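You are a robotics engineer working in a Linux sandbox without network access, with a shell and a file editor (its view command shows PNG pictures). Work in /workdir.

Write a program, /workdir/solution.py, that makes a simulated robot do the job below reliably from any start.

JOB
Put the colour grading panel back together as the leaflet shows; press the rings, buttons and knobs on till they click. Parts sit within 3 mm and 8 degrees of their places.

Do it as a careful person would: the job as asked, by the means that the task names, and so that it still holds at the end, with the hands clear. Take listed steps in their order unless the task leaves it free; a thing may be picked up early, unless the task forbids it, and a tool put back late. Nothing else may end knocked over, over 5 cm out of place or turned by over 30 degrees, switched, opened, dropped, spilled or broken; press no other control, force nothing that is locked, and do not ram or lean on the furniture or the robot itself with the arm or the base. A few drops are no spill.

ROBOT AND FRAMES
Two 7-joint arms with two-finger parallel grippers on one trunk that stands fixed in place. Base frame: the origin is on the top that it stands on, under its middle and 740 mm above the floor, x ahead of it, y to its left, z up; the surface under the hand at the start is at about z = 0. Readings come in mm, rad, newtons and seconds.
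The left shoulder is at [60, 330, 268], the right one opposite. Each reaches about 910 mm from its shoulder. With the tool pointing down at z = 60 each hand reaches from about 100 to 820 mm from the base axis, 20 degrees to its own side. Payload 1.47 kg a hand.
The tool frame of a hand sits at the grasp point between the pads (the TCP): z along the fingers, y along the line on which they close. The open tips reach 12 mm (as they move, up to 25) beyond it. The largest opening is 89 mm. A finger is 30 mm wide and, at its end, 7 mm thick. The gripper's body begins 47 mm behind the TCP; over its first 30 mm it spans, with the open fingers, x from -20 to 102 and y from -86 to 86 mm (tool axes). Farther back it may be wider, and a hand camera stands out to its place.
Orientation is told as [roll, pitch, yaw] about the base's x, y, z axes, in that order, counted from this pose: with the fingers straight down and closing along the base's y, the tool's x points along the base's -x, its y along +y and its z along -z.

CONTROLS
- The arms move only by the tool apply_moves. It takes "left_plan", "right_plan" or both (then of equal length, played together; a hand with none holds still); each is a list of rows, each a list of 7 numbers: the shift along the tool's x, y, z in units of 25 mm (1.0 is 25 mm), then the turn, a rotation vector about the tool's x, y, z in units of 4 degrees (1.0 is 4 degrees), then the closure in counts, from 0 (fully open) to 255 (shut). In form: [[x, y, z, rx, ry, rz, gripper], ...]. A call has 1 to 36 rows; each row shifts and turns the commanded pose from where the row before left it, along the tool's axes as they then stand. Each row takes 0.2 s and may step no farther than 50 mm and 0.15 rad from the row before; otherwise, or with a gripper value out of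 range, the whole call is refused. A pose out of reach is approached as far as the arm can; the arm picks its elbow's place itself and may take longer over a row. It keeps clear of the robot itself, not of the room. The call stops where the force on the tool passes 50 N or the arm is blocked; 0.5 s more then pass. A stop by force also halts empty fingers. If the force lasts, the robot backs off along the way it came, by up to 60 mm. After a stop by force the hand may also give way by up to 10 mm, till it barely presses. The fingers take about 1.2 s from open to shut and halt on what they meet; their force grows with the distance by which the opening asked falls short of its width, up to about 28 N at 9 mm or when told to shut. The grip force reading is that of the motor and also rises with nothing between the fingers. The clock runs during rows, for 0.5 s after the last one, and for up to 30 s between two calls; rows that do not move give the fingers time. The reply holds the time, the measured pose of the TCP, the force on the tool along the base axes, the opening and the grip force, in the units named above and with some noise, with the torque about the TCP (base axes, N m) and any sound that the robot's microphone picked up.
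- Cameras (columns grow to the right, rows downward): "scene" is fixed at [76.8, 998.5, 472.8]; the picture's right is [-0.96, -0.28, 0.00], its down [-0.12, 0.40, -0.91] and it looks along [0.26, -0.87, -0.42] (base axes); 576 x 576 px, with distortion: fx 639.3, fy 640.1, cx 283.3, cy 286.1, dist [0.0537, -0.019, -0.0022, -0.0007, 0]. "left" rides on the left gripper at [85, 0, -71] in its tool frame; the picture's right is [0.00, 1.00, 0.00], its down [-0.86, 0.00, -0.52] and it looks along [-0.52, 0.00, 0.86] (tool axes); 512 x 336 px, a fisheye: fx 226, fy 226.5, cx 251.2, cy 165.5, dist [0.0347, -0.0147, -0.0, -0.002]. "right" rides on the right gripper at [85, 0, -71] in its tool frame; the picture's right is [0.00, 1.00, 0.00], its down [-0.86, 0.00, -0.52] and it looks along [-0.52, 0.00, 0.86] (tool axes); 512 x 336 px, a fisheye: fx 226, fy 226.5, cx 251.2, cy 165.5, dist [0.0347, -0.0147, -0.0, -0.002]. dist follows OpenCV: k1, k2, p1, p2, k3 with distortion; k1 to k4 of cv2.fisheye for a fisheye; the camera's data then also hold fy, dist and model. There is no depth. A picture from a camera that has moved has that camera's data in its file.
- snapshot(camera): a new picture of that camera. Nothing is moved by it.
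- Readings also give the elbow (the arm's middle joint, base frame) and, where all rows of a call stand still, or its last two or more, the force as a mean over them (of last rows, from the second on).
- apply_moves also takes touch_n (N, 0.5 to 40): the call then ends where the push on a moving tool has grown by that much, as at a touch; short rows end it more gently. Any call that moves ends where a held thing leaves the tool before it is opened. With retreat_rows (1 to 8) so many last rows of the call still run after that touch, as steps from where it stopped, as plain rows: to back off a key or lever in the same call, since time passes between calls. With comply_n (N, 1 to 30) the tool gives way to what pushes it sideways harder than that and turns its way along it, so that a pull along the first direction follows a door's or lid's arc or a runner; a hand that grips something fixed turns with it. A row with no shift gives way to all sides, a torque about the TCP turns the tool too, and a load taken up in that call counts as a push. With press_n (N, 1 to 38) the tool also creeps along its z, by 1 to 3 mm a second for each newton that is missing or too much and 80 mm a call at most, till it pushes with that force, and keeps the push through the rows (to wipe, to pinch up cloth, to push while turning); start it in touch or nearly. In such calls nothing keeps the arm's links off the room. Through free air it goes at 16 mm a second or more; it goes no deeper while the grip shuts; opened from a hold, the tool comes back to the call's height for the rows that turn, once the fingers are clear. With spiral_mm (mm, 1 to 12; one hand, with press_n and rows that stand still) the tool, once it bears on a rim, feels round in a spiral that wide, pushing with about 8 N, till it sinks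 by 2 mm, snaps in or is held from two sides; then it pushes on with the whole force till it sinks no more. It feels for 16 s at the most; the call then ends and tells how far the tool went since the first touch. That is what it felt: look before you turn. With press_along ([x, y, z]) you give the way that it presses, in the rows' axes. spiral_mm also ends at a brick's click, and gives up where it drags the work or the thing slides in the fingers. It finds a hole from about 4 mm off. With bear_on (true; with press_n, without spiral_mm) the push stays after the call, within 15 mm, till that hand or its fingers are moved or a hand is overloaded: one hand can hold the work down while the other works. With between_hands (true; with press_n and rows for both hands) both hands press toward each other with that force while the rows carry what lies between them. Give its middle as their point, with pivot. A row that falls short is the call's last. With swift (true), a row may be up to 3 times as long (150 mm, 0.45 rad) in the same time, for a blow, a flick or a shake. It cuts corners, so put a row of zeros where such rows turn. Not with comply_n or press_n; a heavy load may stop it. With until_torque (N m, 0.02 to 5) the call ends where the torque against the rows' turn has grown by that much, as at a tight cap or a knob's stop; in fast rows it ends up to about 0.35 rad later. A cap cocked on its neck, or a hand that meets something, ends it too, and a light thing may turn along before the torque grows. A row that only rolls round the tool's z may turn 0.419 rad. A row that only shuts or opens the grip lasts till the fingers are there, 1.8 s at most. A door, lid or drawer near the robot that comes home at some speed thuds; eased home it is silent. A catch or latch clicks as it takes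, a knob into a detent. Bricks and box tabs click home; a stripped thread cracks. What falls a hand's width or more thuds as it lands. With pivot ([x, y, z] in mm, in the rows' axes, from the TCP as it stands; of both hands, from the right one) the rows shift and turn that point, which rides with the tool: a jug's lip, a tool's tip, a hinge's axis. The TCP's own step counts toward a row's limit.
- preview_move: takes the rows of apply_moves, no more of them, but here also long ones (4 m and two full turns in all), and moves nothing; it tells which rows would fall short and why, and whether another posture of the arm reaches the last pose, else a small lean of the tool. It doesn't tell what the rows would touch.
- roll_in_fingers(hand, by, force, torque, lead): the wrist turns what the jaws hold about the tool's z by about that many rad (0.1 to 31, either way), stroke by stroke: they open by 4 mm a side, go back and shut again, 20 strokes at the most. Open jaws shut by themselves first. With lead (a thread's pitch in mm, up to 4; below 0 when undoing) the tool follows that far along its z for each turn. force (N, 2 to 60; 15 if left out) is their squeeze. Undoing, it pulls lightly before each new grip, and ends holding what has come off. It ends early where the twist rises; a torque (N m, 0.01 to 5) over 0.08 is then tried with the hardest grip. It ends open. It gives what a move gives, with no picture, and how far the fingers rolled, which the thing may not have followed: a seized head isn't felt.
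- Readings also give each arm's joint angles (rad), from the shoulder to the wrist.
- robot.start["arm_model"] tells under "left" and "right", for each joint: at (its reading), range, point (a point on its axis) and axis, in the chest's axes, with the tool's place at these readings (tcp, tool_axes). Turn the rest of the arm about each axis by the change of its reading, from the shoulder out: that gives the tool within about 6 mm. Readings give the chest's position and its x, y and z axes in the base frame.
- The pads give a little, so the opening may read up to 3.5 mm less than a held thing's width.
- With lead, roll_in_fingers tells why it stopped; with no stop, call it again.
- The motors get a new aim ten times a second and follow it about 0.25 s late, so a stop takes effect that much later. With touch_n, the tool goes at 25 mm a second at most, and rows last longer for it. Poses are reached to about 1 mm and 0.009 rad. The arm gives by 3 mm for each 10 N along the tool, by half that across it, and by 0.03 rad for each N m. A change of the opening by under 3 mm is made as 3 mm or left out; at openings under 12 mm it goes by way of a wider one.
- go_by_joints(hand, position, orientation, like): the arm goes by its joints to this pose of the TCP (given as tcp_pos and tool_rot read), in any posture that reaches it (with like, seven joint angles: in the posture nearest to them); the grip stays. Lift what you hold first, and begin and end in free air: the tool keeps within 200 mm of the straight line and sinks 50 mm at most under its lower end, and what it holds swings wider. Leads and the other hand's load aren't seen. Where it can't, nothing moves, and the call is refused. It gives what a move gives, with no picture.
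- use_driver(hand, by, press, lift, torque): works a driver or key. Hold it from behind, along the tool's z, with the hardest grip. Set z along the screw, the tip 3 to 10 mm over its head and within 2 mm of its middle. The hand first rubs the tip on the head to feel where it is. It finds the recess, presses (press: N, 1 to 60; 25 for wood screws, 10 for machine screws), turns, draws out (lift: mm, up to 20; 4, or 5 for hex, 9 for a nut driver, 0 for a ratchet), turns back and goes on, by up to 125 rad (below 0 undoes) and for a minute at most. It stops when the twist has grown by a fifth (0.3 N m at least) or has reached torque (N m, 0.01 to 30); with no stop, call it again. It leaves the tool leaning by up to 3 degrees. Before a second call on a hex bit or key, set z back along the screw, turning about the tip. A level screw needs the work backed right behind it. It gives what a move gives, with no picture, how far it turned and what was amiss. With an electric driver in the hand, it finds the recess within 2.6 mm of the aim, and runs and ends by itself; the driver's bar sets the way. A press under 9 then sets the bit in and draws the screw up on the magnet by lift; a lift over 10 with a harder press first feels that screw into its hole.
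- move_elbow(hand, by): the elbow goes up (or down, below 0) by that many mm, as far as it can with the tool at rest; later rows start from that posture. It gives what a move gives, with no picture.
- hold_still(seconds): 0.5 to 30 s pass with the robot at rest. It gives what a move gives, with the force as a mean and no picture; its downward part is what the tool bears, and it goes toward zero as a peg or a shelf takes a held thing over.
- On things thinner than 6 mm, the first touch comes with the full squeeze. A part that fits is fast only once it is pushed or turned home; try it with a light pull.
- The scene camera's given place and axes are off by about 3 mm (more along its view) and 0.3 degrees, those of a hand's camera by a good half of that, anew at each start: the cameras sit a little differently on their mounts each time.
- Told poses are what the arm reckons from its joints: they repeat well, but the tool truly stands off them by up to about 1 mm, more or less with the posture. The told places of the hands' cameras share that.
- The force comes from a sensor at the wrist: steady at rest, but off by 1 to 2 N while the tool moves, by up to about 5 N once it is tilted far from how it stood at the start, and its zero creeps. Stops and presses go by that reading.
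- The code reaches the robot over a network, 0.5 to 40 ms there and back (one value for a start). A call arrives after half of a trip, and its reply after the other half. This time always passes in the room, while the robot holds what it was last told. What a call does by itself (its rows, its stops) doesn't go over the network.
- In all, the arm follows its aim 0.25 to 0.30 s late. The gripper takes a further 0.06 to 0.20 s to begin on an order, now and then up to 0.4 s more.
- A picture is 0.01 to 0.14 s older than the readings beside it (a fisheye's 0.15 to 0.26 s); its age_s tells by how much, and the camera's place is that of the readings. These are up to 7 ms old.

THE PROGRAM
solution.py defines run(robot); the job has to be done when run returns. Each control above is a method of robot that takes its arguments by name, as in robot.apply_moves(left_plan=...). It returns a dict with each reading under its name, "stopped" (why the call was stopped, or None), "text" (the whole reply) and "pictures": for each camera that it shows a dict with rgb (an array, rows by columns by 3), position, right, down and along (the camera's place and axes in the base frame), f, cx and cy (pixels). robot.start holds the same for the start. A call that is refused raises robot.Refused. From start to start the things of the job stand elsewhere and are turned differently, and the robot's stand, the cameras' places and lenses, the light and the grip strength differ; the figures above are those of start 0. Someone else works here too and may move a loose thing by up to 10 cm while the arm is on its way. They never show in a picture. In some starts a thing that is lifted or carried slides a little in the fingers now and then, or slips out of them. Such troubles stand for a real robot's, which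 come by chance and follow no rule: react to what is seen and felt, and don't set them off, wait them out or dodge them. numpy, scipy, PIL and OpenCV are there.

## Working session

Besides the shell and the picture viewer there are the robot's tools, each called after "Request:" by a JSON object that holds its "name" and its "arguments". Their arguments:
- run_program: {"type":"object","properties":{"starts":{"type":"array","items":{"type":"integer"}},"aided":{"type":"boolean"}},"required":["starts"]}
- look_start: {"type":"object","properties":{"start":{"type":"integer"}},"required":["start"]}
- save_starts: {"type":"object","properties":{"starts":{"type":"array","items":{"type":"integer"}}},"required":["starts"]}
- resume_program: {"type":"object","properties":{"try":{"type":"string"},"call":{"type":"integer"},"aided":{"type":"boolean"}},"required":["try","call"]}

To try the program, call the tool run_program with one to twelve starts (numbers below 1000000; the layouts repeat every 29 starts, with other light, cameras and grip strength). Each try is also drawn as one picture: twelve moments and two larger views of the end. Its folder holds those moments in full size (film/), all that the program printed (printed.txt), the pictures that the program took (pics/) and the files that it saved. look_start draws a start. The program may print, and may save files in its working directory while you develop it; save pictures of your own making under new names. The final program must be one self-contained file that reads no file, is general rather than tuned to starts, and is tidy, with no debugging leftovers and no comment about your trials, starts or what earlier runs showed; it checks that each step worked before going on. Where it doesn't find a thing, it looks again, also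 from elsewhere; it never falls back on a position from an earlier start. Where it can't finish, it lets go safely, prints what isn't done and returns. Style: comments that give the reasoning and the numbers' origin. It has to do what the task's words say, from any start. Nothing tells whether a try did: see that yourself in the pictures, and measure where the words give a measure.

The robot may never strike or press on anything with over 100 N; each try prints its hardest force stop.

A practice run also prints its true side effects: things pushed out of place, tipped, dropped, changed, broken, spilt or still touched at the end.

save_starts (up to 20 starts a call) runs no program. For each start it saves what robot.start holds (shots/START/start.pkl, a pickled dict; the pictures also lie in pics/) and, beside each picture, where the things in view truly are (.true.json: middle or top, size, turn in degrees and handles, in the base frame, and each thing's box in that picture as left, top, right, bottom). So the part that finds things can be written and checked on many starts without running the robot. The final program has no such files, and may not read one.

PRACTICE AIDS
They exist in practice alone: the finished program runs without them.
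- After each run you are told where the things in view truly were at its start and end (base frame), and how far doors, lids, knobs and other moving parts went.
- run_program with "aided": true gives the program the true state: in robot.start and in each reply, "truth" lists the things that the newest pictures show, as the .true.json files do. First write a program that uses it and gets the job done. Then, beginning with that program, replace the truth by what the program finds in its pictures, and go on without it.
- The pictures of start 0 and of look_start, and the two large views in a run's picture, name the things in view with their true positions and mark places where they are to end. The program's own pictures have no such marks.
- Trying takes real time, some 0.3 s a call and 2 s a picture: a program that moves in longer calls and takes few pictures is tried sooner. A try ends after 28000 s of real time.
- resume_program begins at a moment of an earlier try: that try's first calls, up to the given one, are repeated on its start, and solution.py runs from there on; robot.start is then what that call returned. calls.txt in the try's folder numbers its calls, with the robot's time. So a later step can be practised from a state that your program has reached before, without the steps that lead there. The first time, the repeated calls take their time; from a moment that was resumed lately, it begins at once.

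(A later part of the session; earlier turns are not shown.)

```bash
cd /workdir && cat src/c_fit.py src/d_find.py
```

```text
# ---------------------------------------------------------------- fitting a part to pictures
# A white button on the grey table differs from it by its edges alone, so all parts are found by
# laying their edges over the pictures, in every pose in which they can rest.
BINS = 12       # directions of an edge, 15 degrees each
NEUTRAL = 0.3   # an edge weaker than this counts against a pose


def polygon_edges(points, face, pieces, printed):
    """Rows of (point, tangent, the normals of the two faces that meet there, length) round a
    level outline that runs anticlockwise."""
    rows = []
    for a, b in zip(points, np.roll(points, -1, 0)):
        wall = face if printed else unit(np.cross(b - a, UP))
        for t in (np.arange(pieces) + 0.5) / pieces:
            rows.append(np.r_[a + (b - a) * t, unit(b - a), face, wall, norm(b - a) / pieces])
    return rows


def regular(sides, half_width, z, phase=0.0):
    """The corners of a regular polygon whose sides lie half_width from its middle."""
    angles = phase + (2 * np.arange(sides) + 1) * np.pi / sides
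    return np.array([level(a) * half_width / np.cos(np.pi / sides) + UP * z for a in angles])


def model_edges(kind, colour):
    wide, high = SIZE[kind]
    sides, pieces = {"button": (4, 5), "knob": (20, 1), "ring": (32, 1)}[kind]
    rows = [row for s in (1, -1) for row in polygon_edges(regular(sides, wide, s * high), s * UP, pieces, False)]
    if kind == "ring":
        rows += polygon_edges(regular(24, RING_BORE, high), UP, 1, True)
    elif kind == "knob":
        rows += polygon_edges(regular(8, 3.2, -high), -UP, 1, True)
    else:
        for a in np.arange(4) * np.pi / 2:
            rows += [np.r_[(level(a) + level(a + np.pi / 2)) * wide + UP * z, UP, level(a), level(a + np.pi / 2), 4]
                     for z in (-4, 0, 4)]
        rows += polygon_edges(regular(4, 4.3, -high), -UP, 2, True)
        # The printed signs: a square, a diamond, a dot, and a cross that a small square stands for.
        sides, half, phase = {"white": (4, 3.6, 0), "yellow": (4, 3.3, np.pi / 4),
                              "red": (8, 4.2, 0), "green": (4, 1.4, 0)}[colour]
        rows += polygon_edges(regular(sides, half, high, phase), UP, 8 // sides, True)
    return np.array(rows)


def visible_edges(kind, edges, middles, axes, eye):
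    """For many poses at once: points on the part's edges, their tangents and their weights
    (the length that each stands for, 0 where it is hidden)."""
    wide, high = SIZE[kind]
    sight = unit(eye - middles)
    if kind == "ball":
        across = unit(np.cross(sight, [1.0, 0, 0]))[:, None]
        other = np.cross(sight[:, None], across)
        angles = (np.arange(32) * np.pi / 16)[:, None]
        # The outline of a near ball is a smaller circle, in front of its middle.
        near = (wide / norm(eye - middles))[:, None, None]
        spokes = np.cos(angles) * across + np.sin(angles) * other
        points = middles[:, None] + wide * (np.sqrt(1 - near ** 2) * spokes + near * sight[:, None])
        return points, np.cross(sight[:, None], spokes), np.full(points.shape[:2], wide * np.pi / 16)
    points, tangents, first, second = (edges[:, i:i + 3] @ axes.transpose(0, 2, 1) for i in (0, 3, 6, 9))
    points = points + middles[:, None]
    rays = unit(eye - points)
    facing = np.maximum((first * rays).sum(-1), (second * rays).sum(-1))
    weights = edges[:, 12] * np.clip(facing / 0.25, 0, 1)
    if kind != "button":
        axis = axes[:, None, :, 2]
        side = unit(np.cross(axis, sight[:, None])) * wide
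        line = middles[:, None] + axis * np.linspace(-0.8, 0.8, 5)[:, None] * high
        points = np.concatenate([points, line + side, line - side], 1)
        tangents = np.concatenate([tangents, np.repeat(axis, 10, 1)], 1)
        weights = np.concatenate([weights, np.full((len(axes), 10), 0.4 * high)], 1)
    return points, tangents, weights


def edge_strengths(colours, seen, pixel):
    """How clearly an edge of each direction shows (0 to 1) in a patch in which a pixel of the
    picture covers this many cells. The cameras blur colour more than brightness, so each is
    taken at its own scale."""
    grey = colours @ np.float32([0.3, 0.59, 0.11])
    light = cv2.GaussianBlur(grey, (0, 0), 4 * pixel)[..., None] + 20
    angles = np.arange(BINS, dtype=np.float32)[:, None, None] * np.pi / BINS
    c, s = np.cos(angles), np.sin(angles)
    missing = 1.0
    for channels, fine, wide, least in ((grey, 0.65, 3.5, 0.006), (colours[..., ::2] - grey[..., None], 0.8, 6.0, 0.014)):
        smooth = cv2.GaussianBlur(channels, (0, 0), fine * pixel)
        down, right = (np.atleast_3d(cv2.Sobel(smooth, cv2.CV_32F, dx, 1 - dx)) * np.float32(pixel / 8) / light
                       for dx in (0, 1))
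        dd, rr, dr = (down * down).sum(-1), (right * right).sum(-1), (down * right).sum(-1)
        grain = np.sqrt(np.median((dd + rr)[seen])) if seen.any() else 1.0
        slopes = np.sqrt(np.maximum(dd * c * c + rr * s * s + 2 * dr * c * s, 0))
        # Shadows fall off slowly and edges quickly: what stands above the local mean is edge.
        broad = cv2.GaussianBlur(np.sqrt(dd + rr), (0, 0), wide * pixel)
        crest = cv2.dilate(np.sqrt(dd + rr), np.ones((2 * int(1.5 * fine * pixel + 0.5) + 1,) * 2, np.uint8))
        slopes = np.maximum(slopes - 0.6 * np.roll(slopes, BINS // 2, 0), 0)
        clear = np.maximum(crest - 0.7 * broad, 0) ** 2
        missing = missing * (1 - clear / (clear + max(2.2 * grain, least) ** 2) * (slopes / (crest + 1e-9)) ** 2)
    return (1 - missing).astype(np.float32)


class Patch:
    """The edges that one view shows on a plane through a part. frame holds the plane's axes."""
    STEP = 0.5

    def __init__(self, view, origin, frame, radius, cover=()):
        self.origin, self.frame, self.eye = origin, frame, view.eye
        self.half = int(radius / self.STEP)
        points = grid(origin - (frame[:, 0] + frame[:, 1]) * self.half * self.STEP,
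                      frame[:, 0] * self.STEP, frame[:, 1] * self.STEP, *[2 * self.half + 1] * 2)
        mask = view.clear.copy()
        for outline in cover:
            view.paint_out(mask, outline)
        colours, seen = view.sample(points, mask)
        distance = norm(self.eye - origin)
        slant = abs(unit(self.eye - origin) @ frame[:, 2])
        pixel = distance / view.focal[0] / np.sqrt(slant)
        strengths = edge_strengths(colours, seen, pixel / self.STEP)
        # The mat's rim runs straight through the whole patch; an edge along it tells nothing.
        lines = np.maximum(np.median(strengths, 1, keepdims=True), np.median(strengths, 2, keepdims=True))
        trust = cv2.erode(seen.astype(np.uint8), np.ones((5, 5), np.uint8)) * np.clip(1.3 - 3 * lines, 0, 1)
        self.trust = (trust * slant / max(pixel, 0.7)).astype(np.float32)
        self.gain = (strengths - NEUTRAL) * self.trust

    def cells(self, kind, edges, middles, axes):
        """Where the edges of these poses fall: direction bin, row, column, and their weights."""
        points, tangents, weights = visible_edges(kind, edges, middles, axes, self.eye)
        eye = (self.eye - self.origin) @ self.frame
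        rays, tangents = (points - self.eye) @ self.frame, tangents @ self.frame
        spots = (eye[:2] - rays[..., :2] * (eye[2] / rays[..., 2:])) / self.STEP + self.half
        flat = tangents[..., :2] - rays[..., :2] * (tangents[..., 2:] / rays[..., 2:])
        bins = np.rint(np.arctan2(-flat[..., 0], flat[..., 1]) * BINS / np.pi).astype(int) % BINS
        return bins, spots[..., 0], spots[..., 1], weights * np.minimum(norm(flat), 1)

    def read(self, layers, bins, rows, columns, weights):
        size = 2 * self.half + 1
        rows = np.clip(rows, 0, size - 1) + bins * size
        values = cv2.remap(layers.reshape(-1, size), columns.astype(np.float32), rows.astype(np.float32),
                           cv2.INTER_LINEAR)
        return (values * weights).sum(1)

    def soften(self, mm):
        """The gains, spread so that an edge this far off still scores."""
        reach = np.ones((2 * int(mm / self.STEP) + 1,) * 2, np.uint8)
        return np.array([cv2.GaussianBlur(cv2.dilate(layer, reach), (0, 0), mm / self.STEP) for layer in self.gain])


def attitudes(kind, leaning):
    """The ways a part may stand, about 15 degrees apart: on its faces, and if leaning, all others."""
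    if kind == "ball":
        return np.eye(3)[None]
    tilts = np.arange(0, 181, 15) if leaning else np.array([0, 90, 180])
    found = []
    for tilt in np.radians(tilts[tilts <= 30] if kind == "ring" else tilts):
        count = max(1, round(24 * np.sin(tilt)))
        square = kind == "button" and (leaning or count == 1)
        for toward, spin in itertools.product(np.arange(count) * 2 * np.pi / count, range(6 if square else 1)):
            found.append(turn(UP * toward) @ turn([0, tilt, 0]) @ turn(UP * spin * np.pi / 12))
    return np.array(found)


def unsteadiness(kind, axes):
    """The angle by which these poses are off resting on a face (or on a knob's side)."""
    up = np.abs(axes[:, 2, :])
    if kind == "ball":
        return np.zeros(len(axes))
    nearest = up.max(1) if kind == "button" else np.maximum(up[:, 2], norm(up[:, :2]))
    return np.arccos(np.minimum(nearest, 1))


def climb(judge, middles, axes, spreads, rng):
    """Improves each pose by rounds of small random changes; spreads holds (mm, rad) per round."""
    count, tries = len(middles), 60
    for mm, rad in spreads:
        steps = rng.normal(size=(count, tries, 6)) * np.repeat([mm, rad], 3)
        steps[:, 0] = 0
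        turns = Rotation.from_rotvec(steps[..., 3:].reshape(-1, 3)).as_matrix().reshape(count, tries, 3, 3)
        scores = judge((middles[:, None] + steps[..., :3]).reshape(-1, 3),
                       (turns @ axes[:, None]).reshape(-1, 3, 3)).reshape(count, tries)
        best = np.take_along_axis(steps, np.argsort(-scores)[:, :6, None], 1).mean(1)
        middles, axes = middles + best[:, :3], Rotation.from_rotvec(best[:, 3:]).as_matrix() @ axes
    return middles, axes


def refine(kind, edges, patches, middles, axes, prior):
    """Climbs from rough poses to the best near each. Returns middles, axes, scores, and the
    share of the greatest possible score that each reaches."""
    rng = np.random.default_rng(0)

    def scores(layers, m, a):
        return sum(p.read(layer, *p.cells(kind, edges, m, a)) for p, layer in zip(patches, layers))

    sharp = [p.gain for p in patches]
    for layers, spreads in (([p.soften(0.6) for p in patches], [(1.0, 0.09)] * 3 + [(0.6, 0.06)] * 2),
                            (sharp, [(0.45, 0.045)] * 3 + [(0.25, 0.025)] * 3 + [(0.12, 0.012)] * 2)):
        middles, axes = climb(lambda m, a: scores(layers, m, a) + prior(m, a), middles, axes, spreads, rng)
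    total = scores(sharp, middles, axes) + prior(middles, axes)
    return middles, axes, total, total / (scores([p.trust for p in patches], middles, axes) + 20)


def differ(kind, first, second):
    """Whether two poses are quite different ones, as far as a grip is concerned."""
    if norm(first[0] - second[0]) > 4:
        return True
    if kind == "ball":
        return False
    cosines = first[1].T @ second[1]
    return cosines[2, 2] < np.cos(0.3) or (kind == "button" and np.abs(cosines[0, :2]).max() < np.cos(0.25))


def fit_part(kind, colour, guess, slack, views, ground):
    """The pose in which a part within slack of guess fits the views best.
    ground is the Ground that it rests on."""
    wide, high = SIZE[kind]
    edges = None if kind == "ball" else model_edges(kind, colour)
    frame = ground.mat.axes()
    floors = ground.levels_near(guess, slack + wide + 3)
    origin = at_height(guess, np.mean(floors) + high)
    cover = ground.cover(floors[0] == PANEL_TOP)
    patches = [Patch(view, origin, frame, slack + 1.6 * wide + 14, cover) for view in views]
    may_lean = len(floors) > 1 or floors[0] == PANEL_TOP

    # All attitudes at all places on a 1.5 mm grid. A shift of the part shifts its outline alike.
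    all_axes = attitudes(kind, may_lean)
    cells = int(slack / 1.5)
    shifts = (np.moveaxis(np.indices((2 * cells + 1,) * 2), 0, -1) - cells) * 1.5 @ frame[:, :2].T
    windows = [sliding_window_view(np.pad(p.soften(0.8), ((0, 0), (3 * cells,) * 2, (3 * cells,) * 2)),
                                   (6 * cells + 1,) * 2, (1, 2))[..., ::3, ::3] for p in patches]
    rough = []
    for floor in floors:
        axes = all_axes if floor == floors[0] else all_axes[unsteadiness(kind, all_axes) < 0.01]
        middles = at_height(np.tile(guess[:2], (len(axes), 1)), floor + reach_along(kind, axes, UP))
        score = np.zeros((len(axes), *shifts.shape[:2]), np.float32)
        for patch, window in zip(patches, windows):
            bins, rows, columns, weights = patch.cells(kind, edges, middles, axes)
            rows, columns = (np.clip(np.rint(i).astype(int), 0, 2 * patch.half) for i in (rows, columns))
            for k in range(bins.shape[1]):
                score += window[bins[:, k], rows[:, k], columns[:, k]] * weights[:, k, None, None].astype(np.float32)
        score = score.reshape(len(axes), -1)
        middles = middles + shifts.reshape(-1, 3)[score.argmax(1)]
        rough += zip(score.max(1) + 0.3 * ground.likelihood(kind, middles, axes, len(views)), middles, axes)

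    starts = []
    for _, *pose in sorted(rough, key=lambda r: -r[0])[:150]:
        if len(starts) < (1 if kind == "ball" else 8) and all(differ(kind, pose, other) for other in starts):
            starts.append(pose)
    middles, axes, totals, shares = refine(kind, edges, patches, *map(np.array, zip(*starts)),
                                           lambda m, a: ground.likelihood(kind, m, a, len(views)))
    best = totals.argmax()
    rivals = [totals[i] for i in range(len(totals)) if differ(kind, (middles[best], axes[best]), (middles[i], axes[i]))]
    return ground.settle(Part(kind, colour, middles[best], np.eye(3) if kind == "ball" else axes[best], totals[best],
                              shares[best], totals[best] - max(rivals, default=0.0), list(views)))


class Ground:
    """What parts rest on or against: table, mat, panel and leaflet."""

    def __init__(self, mat, panel, leaflet):
        self.mat, self.panel, self.leaflet = mat, panel, leaflet

    def height(self, points):
        return np.where(self.panel.outside(points) < 0, PANEL_TOP, np.where(self.mat.outside(points) < 0, MAT_TOP, 0.0))

    def levels_near(self, point, radius):
        """The heights, rising, of the surfaces on which something within radius may rest."""
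        if self.panel.outside(point) < 0:
            return [PANEL_TOP]
        outside = self.mat.outside(point)
        return [0.0] * bool(outside > -radius) + [MAT_TOP] * bool(outside < radius)

    def cover(self, on_panel):
        """The outlines of what can hide a part or be taken for one: the leaflet and, for parts
        beside it, the panel."""
        tiles = [corners([u, v, MAT_TOP - PANEL_TOP], [u + PANEL_HALF[0] / 2, v + PANEL_HALF[1], 0])
                 for u in np.arange(-2, 2) * PANEL_HALF[0] / 2 for v in (-PANEL_HALF[1], 0) if not on_panel]
        return self.leaflet.outlines() + [self.panel.place(tile[:, :2], tile[:, 2]) for tile in tiles]

    def resting(self, kind, middles, axes):
        """For each pose: the height above its support, and its angle off standing flat (0 where
        it may lean), under whichever way of resting suits it best."""
        low = middles[:, 2] - reach_along(kind, axes, UP)
        rim, tilt = self.mat.outside(middles), unsteadiness(kind, axes)
        on_panel = self.panel.outside(middles) < 0
        # Nothing stays on the mat with its middle much beyond the rim.
        gap = low - np.where(on_panel, PANEL_TOP, np.where(rim < 4, MAT_TOP, 0.0))
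        if kind == "ball":
            return gap, tilt, np.zeros(len(gap), bool)
        # Leaning on the mat's rim, a part has its foot on the table; on the panel it may lean on a stem.
        propped_gap = np.where(on_panel, np.minimum(gap, 0) + np.maximum(gap - 10, 0), low)
        may_lean = ((rim > -1) & (rim < SIZE[kind][0] + 3)) | on_panel
        leans = may_lean & ((propped_gap / 0.8) ** 2 + 3 < (gap / 0.8) ** 2 + (tilt / 0.035) ** 2)
        return np.where(leans, propped_gap, gap), np.where(leans, 0, tilt), leans

    def likelihood(self, kind, middles, axes, weight):
        """0 for poses that rest flat, below 0 for those that lean, hover or sink in."""
        gap, tilt, leans = self.resting(kind, middles, axes)
        return -0.6 * weight * (np.minimum((gap / 0.8) ** 2, 25) + np.minimum((tilt / 0.035) ** 2, 25) + 3 * leans)

    def settle(self, part):
        """Sets a fitted part exactly on its support. Pictures tell its distance least well, so it
        slides along the steepest line of sight."""
        gap, tilt, leans = (value[0] for value in self.resting(part.kind, part.middle[None], part.axes[None]))
        if not leans and 0 < tilt < 0.12:
            up = part.axes[2]
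            if part.kind == "button" or abs(up[2]) > 0.7:
                face = np.eye(3)[np.abs(up).argmax()] * np.sign(up)
            else:
                face = unit(up * [1, 1, 0])
            part.axes = turn(swing(part.axes @ face, UP)) @ part.axes
            gap = self.resting(part.kind, part.middle[None], part.axes[None])[0][0]
        if abs(gap) < 5:
            sight = unit(max(part.views, key=lambda v: v.sharpness(part.middle)).eye - part.middle)
            part.middle = part.middle - sight * gap / sight[2]
        return part


# ---------------------------------------------------------------- finding the parts


def colour_at(middle, radii, views):
    """The name of the colour on rings round this point: a hue, "pale", or None for anything else."""
    points = middle + np.array([[level(a) * r for a in np.arange(24) * np.pi / 12] for r in radii])
    samples = [view.sample(points) for view in views]
    colours = np.vstack([c[seen] for c, seen in samples])
    if len(colours) < 12:
        return None
    hue, saturation = hue_and_saturation(colours)
    # The mat and the brass stands have the orange ball's hue, but are duller than 0.55.
    shares = {name: np.mean((np.abs(wrap(np.radians(hue - h))) < np.radians(13 if h < 60 else 22))
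                            & (saturation > np.where((hue > 12) & (hue < 44), 0.58, 0.38)) & (colours.max(1) > 35))
              for name, h in HUES.items()}
    name = max(shares, key=shares.get)
    if shares[name] > 0.4:
        return name
    return "pale" if np.mean((saturation < 0.2) & (colours.mean(1) > 60)) > 0.5 else None


def kinds_for(shape, colour):
    """The (kind, colour) of the job's parts that a round spot of this shape and colour can be."""
    names = ("white", "silver") if colour == "pale" else (colour,)
    kinds = ("button", "knob") if shape == "small" else (shape,)
    return [(kind, c) for kind in kinds for c in names if c in KIT[kind]]


def round_spots(views, ground, on_panel):
    """Places where the views show a roughly round outline of a part's size: (score, shape, point)."""
    chart = Chart(1.5, 0.0)
    inside = ground.panel.outside(chart.points) < 0
    floor = np.where(ground.mat.outside(chart.points) < 0, MAT_TOP, 0.0)
    # The outline that shows best lies about 15 mm above the support.
    chart.points[..., 2] = 15 + (PANEL_TOP if on_panel else cv2.GaussianBlur(floor, (0, 0), 8))
    shapes = {"small": (10.3,), "sign": (3.6,), "ball": (23.0,), "ring": (RING_BORE, 29.0)}
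    totals = {shape: np.zeros(floor.shape, np.float32) for shape in shapes}
    weights = np.full(floor.shape, 0.03, np.float32)
    for view in views:
        centre = ((view.eye[:2] - chart.LOW) / chart.step).astype(int)
        reach = int(1.3 * view.eye[2] / chart.step)
        window = tuple(slice(max(c - reach, 0), c + reach) for c in centre)
        points = chart.points[window]
        mask = view.clear.copy()
        for outline in ground.cover(on_panel):
            view.paint_out(mask, outline)
        colours, seen = view.sample(points, mask)
        seen = cv2.erode(seen.astype(np.uint8), np.ones((3, 3), np.uint8))
        strengths = edge_strengths(colours, seen > 0, view.eye[2] / view.focal[0] / chart.step) * seen
        strengths = [cv2.dilate(layer, np.ones((3, 3), np.uint8)) for layer in strengths]
        weight = (view.steepness(points) ** 5 * cv2.blur(seen.astype(np.float32), (15, 15)) ** 3).astype(np.float32)
        weights[window] += weight
        for shape, radii in shapes.items():
            arcs = np.array([sum(np.roll(strengths[k % BINS], np.rint(-level(k * np.pi / BINS)[:2] * r / chart.step)
                                         .astype(int), (0, 1)) for r in radii) for k in range(2 * BINS)]) / len(radii)
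            # Two parallel lines are no part: the weaker directions count most.
            across = (arcs[:BINS] + arcs[BINS:]).reshape(4, 3, *seen.shape).mean(1) / 2
            totals[shape][window] += weight * cv2.dilate((across.mean(0) + across.min(0)) / 2, np.ones((3, 3), np.uint8))
    allowed = (inside == on_panel) & (ground.leaflet.inside(at_height(chart.points, 0.0)) < 0)
    for base, radius in [(b, 68) for b in BASES.values()] + [(np.zeros(2), 55)]:
        allowed &= norm(chart.points[..., :2] - base) > radius
    # A white button's black sign often shows better than its outline.
    totals["small"] = np.maximum(totals["small"], (totals["small"] + cv2.dilate(totals.pop("sign"), None)) / 2)
    spots = []
    for shape in totals:
        score = cv2.GaussianBlur(totals[shape] / weights, (0, 0), 1.2) * allowed
        peaks = (score == cv2.dilate(score, np.ones((17, 17), np.uint8))) & (score > 0.24)
        spots += [(score[i], shape, chart.points[i]) for i in zip(*np.nonzero(peaks))]
    return sorted(spots, key=lambda spot: -spot[0])


def best_views(views, point, count):
    """The views that show this point most sharply, without a finger in the way."""
    round_it = point + np.array([[level(a) * 12 for a in np.arange(8) * np.pi / 4]])
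    rated = [(view.sharpness(point) * view.sample(round_it)[1].mean() ** 2, i) for i, view in enumerate(views)]
    best = sorted(rated, reverse=True)[:count]
    return [views[i] for rating, i in best if rating > max(0.25, 0.45 * best[0][0])]


def identify(shape, point, slack, views, ground):
    """The part at this point, of whichever kind fits best, or None."""
    radii = {"small": (6.0, 7.0), "ball": (8.0, 14.0), "ring": (23.0, 25.0)}[shape]
    fits = [fit_part(kind, colour, point, slack, views, ground)
            for kind, colour in kinds_for(shape, colour_at(point, radii, views[:1]))]
    if not fits:
        return None
    best, *others = sorted(fits, key=lambda part: -part.score)
    best.lead = min([best.lead] + [best.score - other.score for other in others])
    return best


def overlap(first, second):
    return norm(first.middle - second.middle) < 0.8 * (SIZE[first.kind][0] + SIZE[second.kind][0])


def find_parts(views, ground, on_panel=False, known=()):
    """All that looks like a part, the clearest first. From this far a faint one may be nothing,
    or another kind; a closer look decides."""
    found = []
    for roundness, shape, point in round_spots(views, ground, on_panel)[:70]:
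        certain = [part for part in found if part.share > 0.15 and (shape == "small" or part.kind in ("ball", "ring"))]
        if any(norm((point - part.middle)[:2]) < SIZE[part.kind][0] + 4 for part in [*known, *certain]):
            continue
        near = best_views(views, point, 3)
        part = identify(shape, point, 7.5 if shape == "small" else 12, near, ground) if near else None
        if part and max(roundness, roundness + part.share) > 0.3:
            part.promise = roundness + part.share
            found.append(part)
    kept = []
    for part in sorted(found, key=lambda p: -p.promise * SIZE[p.kind][0] ** 0.5):
        if not any(overlap(part, other) for other in [*known, *kept]):
            kept.append(part)
    return sorted(kept, key=lambda p: -p.promise)


def find_stands(views, room):
    """Round things on the mat that are no parts."""
    return [point for roundness, shape, point in round_spots(views, room, False)
            if shape == "small" and roundness > 0.3 and room.mat.outside(point) < -15
            and all(part.distance(point) > 12 for part in room.loose)]


def end_contrast(part, view):
    """Of the part's end that faces this view: which end it is (1 top, -1 bottom, as fitted), how
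    well it shows, and its darkest and brightest spot near the middle over the brightness round them."""
    facing = unit(view.eye - part.middle) @ part.axes[:, 2]
    end = 1 if facing > 0 else -1
    face = grid(np.array([-8.0, -8.0, end * SIZE[part.kind][1]]), np.array([0.5, 0, 0]), np.array([0, 0.5, 0]), 33, 33)
    points = part.middle + face @ part.axes.T
    colours, seen = view.sample(points)
    grey, radius = cv2.blur(colours.mean(-1), (3, 3)) + 5, norm(face[..., :2])
    spots = grey[radius < 2.3] / np.median(grey[(radius > 6) & (radius < 8)])
    return end, abs(facing) * view.sharpness(part.middle) * seen[radius < 6].all(), spots.min(), spots.max()


def turn_top_out(part):
    """Decides which end of a knob or button is its top, since their outlines don't tell: the
    bottom has a dark hole. Returns whether a view showed an end well enough."""
    if part.kind in ("ball", "ring"):
        return True
    end, quality, darkest, brightest = max((end_contrast(part, view) for view in part.views), key=lambda e: e[1])
    if part.kind == "knob":
        is_top = darkest > 0.78
    elif part.colour in ("red", "green"):
        is_top = brightest * darkest > 1
    else:
        # The black sign is darker than the hole, into which the pale walls throw light.
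        is_top = darkest < 0.3 or (darkest < 0.55 and end > 0)
    if quality > 0.3 and is_top != (end > 0):
        part.axes = part.axes * [1, -1, -1]
    return quality > 0.45


def fit_held(held, view):
    """Where the held part sits between the fingers now, in the tool's frame, or None if it isn't
    to be seen. One view hardly tells a shift across the pads from one along them; its weight pulls
    it along them, so that is the looser tie."""
    tool = Pose(view.tcp, view.tool)
    expected = tool.carries(held)
    edges = None if held.kind == "ball" else model_edges(held.kind, held.colour)
    patch = Patch(view, expected.middle, view.tool, 2 * SIZE[held.kind][0] + 25)

    def prior(middles, axes):
        shift = (middles - expected.middle) @ view.tool / [0.8, 0.4, 3.0]
        spin = Rotation.from_matrix(axes @ expected.axes.T).as_rotvec() @ view.tool / [0.015, 0.06, 0.015]
        return -0.8 * (np.log1p(shift ** 2).sum(1) + np.log1p(spin ** 2).sum(1)) - (shift[:, 1] ** 2) / 2

    starts = [(expected.middle + view.tool[:, 2] * slide, turn(view.tool[:, 1] * pitch) @ expected.axes)
              for slide in (-2, 0, 3, 6) for pitch in (-0.3, 0, 0.3)]
    middles, axes, totals, shares = refine(held.kind, edges, [patch], *map(np.array, zip(*starts)), prior)
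    best = totals.argmax()
    return tool.holds(held.moved(middles[best], axes[best])) if shares[best] > 0.05 else None
```

```bash
cd /workdir && cat src/e_hand.py src/f_plan.py
```

```text
# ---------------------------------------------------------------- moving a hand
OPEN = 89.0


class Trouble(Exception):
    """A step didn't work out; the job looks again and tries anew."""


class Hand:
    def __init__(self, robot, name):
        self.robot, self.name, self.base = robot, name, BASES[name]
        self.side = np.sign(self.base[1])
        self.camera = Camera()
        self.closure = 0
        self.held = None       # the part between the fingers, in the tool's frame
        self.parked = False
        self.read(robot.start)
        # Rows count from the commanded pose, which is never told, so it is tracked here.
        self.aim = self.pose

    def read(self, reply):
        axes = Rotation.from_euler("xyz", reply[self.name + "_tool_rot"]).as_matrix() @ DOWN
        self.pose = Pose(np.array(reply[self.name + "_tcp_pos"], float), axes)
        self.opening = float(reply[self.name + "_grip_width"])
        self.joints = reply[self.name + "_joint angles"]

    def radius(self, point):
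        return norm(point[..., :2] - self.base)

    def outward(self, pose):
        """The yaw at which the camera is on the side away from the arm's base."""
        return heading(pose.back(WRIST).point[:2] - self.base) + np.pi

    def twist(self, pose):
        """How far the last joint is turned from its middle in this pose, about."""
        return wrap(yaw_and_lean(pose.axes)[0] - self.outward(pose))

    def strain(self, pose):
        """A cost for poses near the arm's limits, None beyond them. The wrist comes no nearer to
        the base's axis than 205 mm and no farther from the shoulder than 725; the last joint
        turns 3.05 rad either way. The robot's preview has the last word."""
        wrist = pose.back(WRIST).point
        near, far, twist = self.radius(wrist), norm(wrist - at_height(self.base, 268.0)), abs(self.twist(pose))
        if near < 200 or far > 705 or twist > 2.6:
            return None
        return max(230 - near, 0) / 15 + max(far - 660, 0) / 30 + 2 * max(twist - 1.7, 0)

    def turning(self, pose):
        """How far the last joint has to turn to get to this pose."""
        return abs(self.twist(pose) - self.side * self.joints[6])

    def sweep(self, start, end):
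        """Poses from start to end. The last joint turns the way that keeps it off its ends, and
        the wrist goes round the arm's base instead of across it."""
        (yaw0, lean0), (yaw1, lean1) = yaw_and_lean(start.axes), yaw_and_lean(end.axes)
        felt = self.outward(start) + self.side * self.joints[6]
        yaw0 = felt + wrap(yaw0 - felt)
        yaw1 = self.outward(start) + wrap(self.outward(end) - self.outward(start)) + self.twist(end)
        near0, near1 = (self.radius(pose.back(WRIST).point) for pose in (start, end))
        count = int(max(norm(end.point - start.point) / 42, (abs(yaw1 - yaw0) + norm(lean1 - lean0)) / 0.145)) + 1
        poses = []
        for t in np.arange(1, count + 1) / count:
            pose = Pose(start.point + (end.point - start.point) * t,
                        attitude(yaw0 + (yaw1 - yaw0) * t, lean0 + (lean1 - lean0) * t))
            spoke = pose.back(WRIST).point[:2] - self.base
            lack = min(235, near0 + (near1 - near0) * t) - norm(spoke)
            poses.append(pose.shifted(at_height(unit(spoke) * max(lack, 0), 0.0)))
        return poses

    def rows(self, poses, stride):
        """Rows through these poses, none longer than stride mm (None: one row to each pose)."""
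        rows, last = [], self.aim
        for pose in poses:
            shift, spin = pose.point - last.point, rotvec(last.axes.T @ pose.axes)
            count = int(max(norm(shift) / stride, norm(spin) / 0.149)) + 1 if stride else 1
            for i in range(count):
                step = shift @ last.axes @ turn(spin * i / count)
                rows.append([*map(float, np.r_[step / 25, np.degrees(spin) / 4] / count), self.closure])
            last = pose
        return rows

    def still(self, count=1):
        return [[0.0] * 6 + [self.closure]] * count

    def can_follow(self, poses):
        thinned = poses[::-(len(poses) // 36 + 1)][::-1]
        try:
            reply = self.robot.preview_move(**{self.name + "_plan": self.rows(thinned, None)})
        except self.robot.Refused:
            return False
        return "short" not in reply["text"]

    def play(self, rows, **options):
        """One call. Unless told otherwise, the commanded pose is then taken to be the measured one."""
        self.parked = False
        reply = self.robot.apply_moves(**{self.name + "_plan": rows}, **options)
        self.read(reply)
        self.aim = self.pose
        if self.held and (self.opening < 6 or "left the tool" in str(reply["stopped"])):
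            raise Trouble(f"the {self.held.colour} {self.held.kind} has left the fingers")
        return reply

    def arrive(self, goal):
        """Readings scatter by 0.3 mm round the commanded pose: the mean of both is the best guess."""
        miss, spin = self.pose.point - goal.point, rotvec(goal.axes.T @ self.pose.axes)
        if norm(miss) < 1.2 and norm(spin) < 0.015:
            self.aim = Pose(goal.point + miss / 2, goal.axes @ turn(spin / 2))
        return norm(miss) < 4 and norm(spin) < 0.05

    def move(self, poses, exact=True):
        """Through free air. The still row at the end lets the arm and the camera catch up."""
        rows = self.rows(poses, 45) + self.still()
        for first in range(0, len(rows), 36):
            stopped = self.play(rows[first:first + 36])["stopped"]
            if stopped:
                raise Trouble(f"the {self.name} hand was stopped: {stopped}")
        if not self.arrive(poses[-1]) and exact:
            raise Trouble(f"the {self.name} hand fell short of its goal")

    def feel(self, goal, newtons=4.5, stride=4.0):
        """Creeps to the goal; True if it touched something on the way. The force reading is off by
        up to 2 N while the tool moves, so a touch counts from twice that."""
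        stride = max(stride, norm(goal.point - self.aim.point) / 35)
        if self.play(self.rows([goal], stride), touch_n=newtons)["stopped"]:
            return True
        self.arrive(goal)
        return False

    def press(self, newtons, spiral=None):
        """Pushes down until this force is reached; True if something clicked. With spiral (mm), it
        first feels round for the way in."""
        if spiral:
            reply = self.play(self.still(2), press_n=newtons, spiral_mm=spiral)
        else:
            # The arm gives by 0.3 mm a newton and a stop comes 0.25 s late: at 1 mm a row the
            # force overshoots by 4 N at the most. The last row takes the load off at once.
            give = 0.3 * newtons
            rows = [[0.0, 0.0, 1 / 25, 0.0, 0.0, 0.0, self.closure]] * int(give + 8)
            reply = self.play(rows + [[0.0, 0.0, -(give + 1) / 25, 0.0, 0.0, 0.0, self.closure]],
                              touch_n=newtons, retreat_rows=1)
        return any(sound in reply["text"].partition("heard:")[2] for sound in ("snap", "click"))

    def want_opening(self, mm):
        """The fingers go there with the next move. A count closes them by 0.352 mm."""
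        self.closure = int(np.clip(round((89.3 - mm) / 0.352), 0, 255))

    def set_opening(self, mm):
        aim = self.aim
        self.want_opening(mm)
        self.play(self.still())
        self.arrive(aim)

    def look(self):
        picture = self.robot.snapshot(camera=self.name)["pictures"][self.name]
        return View(picture, self.pose.point, self.pose.axes, self.opening, self.camera)


# ---------------------------------------------------------------- planning
HOVER = 45.0      # how far before a grasp the hand stops to look
# The tool can pitch 62 degrees with its camera on the high side before its cable box meets the
# mat, and 25 the other way before the camera does.
PITCHES = np.radians([-25.0, 62.0])


@dataclass
class Seat:
    kind: str
    colour: str
    uv: tuple
    filled: bool = False

    def part(self, panel):
        """The part as it sits here, clicked home."""
        return Part(self.kind, self.colour, at_height(panel.place(self.uv), SEATED[self.kind]), panel.axes())


class Room(Ground):
    """The ground and all that stands on it."""

    def __init__(self, mat, panel, leaflet, seats):
        super().__init__(mat, panel, leaflet)
        self.seats = seats
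        self.loose = []        # parts, and spots that may be parts
        self.stands = []       # where the balls' low brass stands are, or may be

    def seated(self):
        return [seat.part(self.panel) for seat in self.seats if seat.filled]

    def posts(self):
        """Upright cylinders (place, radius, top): the arms' feet, the trunk, and the bare seats."""
        posts = [(base, *shape) for base in BASES.values() for shape in ((65, 16), (54, 330))]
        posts += [(np.zeros(2), 54, 600), (np.array([55.0, 0]), 42, 115)]
        posts += [(point[:2], 17, MAT_TOP + 5) for point in self.stands]
        return posts + [(self.panel.place(seat.uv)[:2], *POSTS[seat.kind]) for seat in self.seats if seat.kind in POSTS]

    def clearance(self, points, without=None):
        """The least distance from these points to anything, less how far its place may be off."""
        gaps = [points[:, 2], self.mat.distance(points), self.panel.distance(points) - 1,
                -self.leaflet.inside(points) - 3]
        low, high = points.min(0) - 60, points.max(0) + 60
        for place, radius, top in self.posts():
            if (low[:2] - radius < place).all() and (place < high[:2] + radius).all() and low[2] < top:
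                gaps.append(beyond(np.stack([norm(points[:, :2] - place) - radius, points[:, 2] - top], -1)) - 1)
        gaps += [part.distance(points) - 2 for part in self.loose + self.seated()
                 if part is not without and (low < part.middle).all() and (part.middle < high).all()]
        return np.min(gaps)

    def route(self, hand, goal, opening):
        """A way from where the hand is: straight up, across at the lowest height that clears
        everything by 15 mm, and straight down. None if there is no such way."""
        shape = np.vstack([gripper_points(round(w)) for w in (opening, hand.opening)]
                          + ([hull_points(hand.held)] if hand.held else []))
        start = hand.aim
        across = hand.sweep(start, goal)
        if len(across) == 1 and norm((goal.point - start.point)[:2]) < 5:
            return across
        for floor in range(60, 270, 15):
            ends = [pose.shifted(UP * max(floor - pose.place(shape)[:, 2].min(), 0)) for pose in (start, goal)]
            across = hand.sweep(*ends)
            # Where an end itself is tight, as beside an arm's base, rising doesn't help.
            wanted = min([15] + [self.clearance(pose.shifted(UP * 60).place(shape)) - 4 for pose in ends])
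            if all(self.clearance(pose.place(shape)) > wanted for pose in [ends[0]] + across):
                return ([ends[0]] if ends[0].point[2] > start.point[2] else []) + across + (
                    [goal] if ends[1].point[2] > goal.point[2] else [])
        return None


def cheapest(options, surcharge):
    """Yields the options, given as (cost, item), by rising cost. surcharge(item) adds to a cost, or
    rules the item out with None; it is slow, so it is asked only for those that come up."""
    heap = [(cost, i, False) for i, (cost, _) in enumerate(options)]
    heapq.heapify(heap)
    while heap:
        cost, i, final = heapq.heappop(heap)
        if final:
            yield options[i][1]
        elif (extra := surcharge(options[i][1])) is not None:
            heapq.heappush(heap, (cost + extra, i, True))


def tightness(gap):
    """The cost of passing this close to something."""
    return None if gap < 0.5 else 9 * np.exp(-gap / 1.5)


def viewpoints(hand, room, target, offset, height):
    """Poses from which the camera sees the target from about offset beside straight above it."""
    outward = at_height(unit(target[:2] - hand.base), 0.0)
    yaw_now = yaw_and_lean(hand.aim.axes)[0]
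    options = []
    for shift, turned, lean in itertools.product((0, -40, 25, 50, 80, 120, 160), range(12), (0, 0.25)):
        axes = attitude(yaw_now + turned * np.pi / 6, np.cross(UP, outward) * lean)
        pose = Pose(at_height(target + offset + outward * shift - axes @ CAMERA, height + 50 * lean), axes)
        # The camera sees from straight down to 52 degrees toward the fingers, which stand in
        # the way at the sides from 28 degrees on.
        x, y, z = (target - pose.place(CAMERA)) @ axes
        ahead, aside = np.degrees(np.arctan2([-x, abs(y)], z))
        strain = hand.strain(pose)
        if strain is not None and -1 < ahead < 50 and aside < (42 if ahead < 22 else 10):
            options.append((strain + abs(shift) / 25 + 0.7 * hand.turning(pose) + 2 * lean, pose))
    return cheapest(options, lambda pose: tightness(room.clearance(pose.place(gripper_points(OPEN))) - 6))


@dataclass
class Grasp:
    pose: Pose
    width: float       # of the part, between the pads
    opening: float     # of the fingers on the way in
    direct: bool       # the part then sits in the fingers as it has to for its seat


def pinches(part, hand):
    """The ways to pinch a part: the closing direction, the width, and where the pads bear (points
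    from the part's middle, all in the base frame)."""
    wide, high = SIZE[part.kind]
    x, y, z = part.axes.T
    spread = np.array(list(itertools.product(np.linspace(-0.8, 0.8, 5), repeat=2)))
    found = []
    if part.kind == "button":
        faces = [(x, wide, y * wide, z * high), (y, wide, x * wide, z * high), (z, high, x * wide, y * wide)]
    else:
        faces = [(z, high, x * wide * 0.8, y * wide * 0.8)] if part.kind == "knob" else []
        # A round part is borne along a line, a ball at a point; the pad has to reach 2.5 mm past them.
        first = unit(np.cross(z, UP)) if abs(z[2]) < 0.999 else level(yaw_and_lean(hand.aim.axes)[0] + np.pi / 2)
        for angle in np.arange(12) * np.pi / 12:
            across = turn(z * angle) @ first
            faces.append((across, wide, np.cross(z, across) * 3, z * (3 if part.kind == "ball" else high)))
    for across, half, one, other in faces:
        if abs(across[2]) < 0.55:
            found += [(across * sign, 2 * half, spread @ [one, other]) for sign in (1, -1)]
    return found


def setting_down(held):
    """How to pitch the tool to set a held part down as near upright as may be. Returns the pitch,
    the angle by which the part then has to tip over by itself, and how many more grasps it needs
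    before it stands upright."""
    top = held.axes[:, 2]
    if held.kind == "ball":
        return 0.0, 0.0, 0
    if abs(top[1]) > 0.7:
        # Held by its top and bottom, it stays on its side; a button has to come down on a face.
        side = held.axes[:, 0]
        return (wrap(4 * np.arctan2(side[0], -side[2])) / 4 * (held.kind == "button")).clip(*PITCHES), 0.0, 1
    upright = np.arctan2(top[0], -top[2])
    # Upright, a knob or a button falls back from up to 50 degrees; on its side, a button from 32.
    for wanted, most, more in ((upright, 0.62, 0), (wrap(upright - np.pi / 2), 0.42, 1), (wrap(upright + np.pi / 2), 0.42, 1)):
        pitch = np.clip(wanted, *PITCHES)
        if abs(wanted - pitch) < most:
            return pitch, abs(wanted - pitch), more
    return 0.0, 0.0, 3


def pitched(yaw, pitch):
    return attitude(yaw) @ turn([0, pitch, 0])


def lowest(points, axes):
    """How far below the TCP the lowest of these points (tool frame) is."""
    return -(points @ axes[2]).min()


def grasps(hand, room, part, reaches_seat, failed):
    """The ways for this hand to take a part, the best first. failed holds grasps not to repeat."""
    options = []
    standing = part.tilt() < 0.02
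    for across, width, bearing in pinches(part, hand):
        down = unit(-UP + across * across[2])
        for pitch in np.radians([0, -10, 10, -20, 20, -28, 30, 45]):
            along = turn(across * pitch) @ down
            axes = np.column_stack([np.cross(across, along), across, along])
            centred = Pose(part.middle - along * tip_reach(width), axes)
            strain = hand.strain(centred)
            if strain is None:
                continue
            held = centred.holds(part)
            down_pitch, tipping, more = setting_down(held)
            down_axes = pitched(0, down_pitch)
            cost = (strain + 0.5 * hand.turning(centred) + 3 * np.arccos(min(-along[2], 1))
                    + 6 * sum(np.trace(axes.T @ grasp.pose.axes) > 2.9 for grasp in failed))
            on_pad = bearing @ axes
            # depth: how far the tips reach past the part's middle. shift: of that middle, across the pads.
            for depth, shift in itertools.product((-2.0, 0.5, GRIP_DEPTH[part.kind], 5.0, 7.0), (0, -5, 5, -9, 9)):
                share = np.mean((np.abs(on_pad[:, 0] + shift) < 14) & (on_pad[:, 2] < depth - 0.5))
                if share < (0.99 if part.kind == "ball" else 0.4):
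                    continue
                direct = (reaches_seat and depth == GRIP_DEPTH[part.kind] and abs(shift) < 6
                          and (part.kind == "ball" or (standing and pitch == 0)))
                price = cost + 3 * (1 - share) + abs(shift) / 9
                if not direct:
                    # The fall that is left when the pads' corners are down at the mat.
                    fall = lowest(np.array([[x - shift, 0, depth] for x in (-15, 15)]), down_axes) + 1.5
                    fall -= reach_along(part.kind, held.axes, down_axes[2])
                    price += 12 * (1 + more) + 5 * tipping + 0.7 * max(fall, 0) + abs(down_pitch)
                pose = centred.shifted(along * depth - axes[:, 0] * shift)
                options += [(price + extra, Grasp(pose, width, width + gap, direct)) for gap, extra in ((13, 0), (7, 2))]

    def surcharge(grasp):
        # The tips swing forward as they close.
        shape = np.vstack([gripper_points(round(w)) for w in (grasp.opening, grasp.width)])
        return tightness(min(room.clearance(grasp.pose.place(shape), part),
                             room.clearance(grasp.pose.back(HOVER).place(shape), part)))

    return cheapest(options, surcharge)


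def free_spots(hand, room, taker, goal):
    """Poses in which the hand sets what it holds down on the mat, with room all round and within easy
    reach of taker, on the way to goal. The best come first."""
    pitch = setting_down(hand.held)[0]
    shape = np.vstack([gripper_points(round(hand.opening + gap)) for gap in (0, 14)])
    size = SIZE[hand.held.kind][0]
    options = []
    for uv in box_points(size + 25 - MAT_HALF, MAT_HALF - size - 25, 22):
        spot = room.mat.place(uv)
        free = min([room.panel.outside(spot)] + [norm((p.middle - spot)[:2]) - SIZE[p.kind][0] for p in room.loose]
                   + [norm((point - spot)[:2]) - 5 for point in room.stands]) - size
        if free < 22 or not all(240 < h.radius(spot) < 640 for h in (hand, taker)):
            continue
        cost = max(55 - free, 0) / 8 + (norm(spot - hand.pose.point) + norm(spot - goal)) / 300
        for yaw in np.arange(12) * np.pi / 6:
            axes = pitched(yaw, pitch)
            height = max(lowest(hull_points(hand.held), axes), lowest(shape, axes) + 1.5)
            pose = Pose(at_height(spot - axes @ hand.held.middle, MAT_TOP + height), axes)
            strain = hand.strain(pose)
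            if strain is not None:
                options.append((cost + strain + 0.7 * hand.turning(pose), pose))
    return cheapest(options, lambda pose: tightness(room.clearance(pose.shifted(UP * 6).place(shape))))


def seatings(hand, room, seat):
    """Poses in which the held part is home on its seat, the best first: those with the camera over
    the panel's labels."""
    goal = seat.part(room.panel)
    yaw_now = yaw_and_lean(hand.aim.axes)[0]
    yaws = room.panel.yaw + np.arange(4) * np.pi / 2 if seat.kind == "button" else yaw_now + np.arange(18) * np.pi / 9
    labels = room.panel.place(LABELS[:, :2])
    options = []
    for axes in map(attitude, yaws):
        pose = Pose(goal.middle - axes @ hand.held.middle, axes)
        x, y, _ = ((labels - pose.point) @ axes).T
        in_sight = np.sum((x > 12) & (x < 95) & (np.abs(y) < 115))
        strain = hand.strain(pose)
        if strain is not None:
            options.append((strain + 0.5 * hand.turning(pose) + 8 / (1 + in_sight), pose))
    return cheapest(options, lambda pose: tightness(-room.leaflet.inside(pose.place(BODY)).max() - 6))
```

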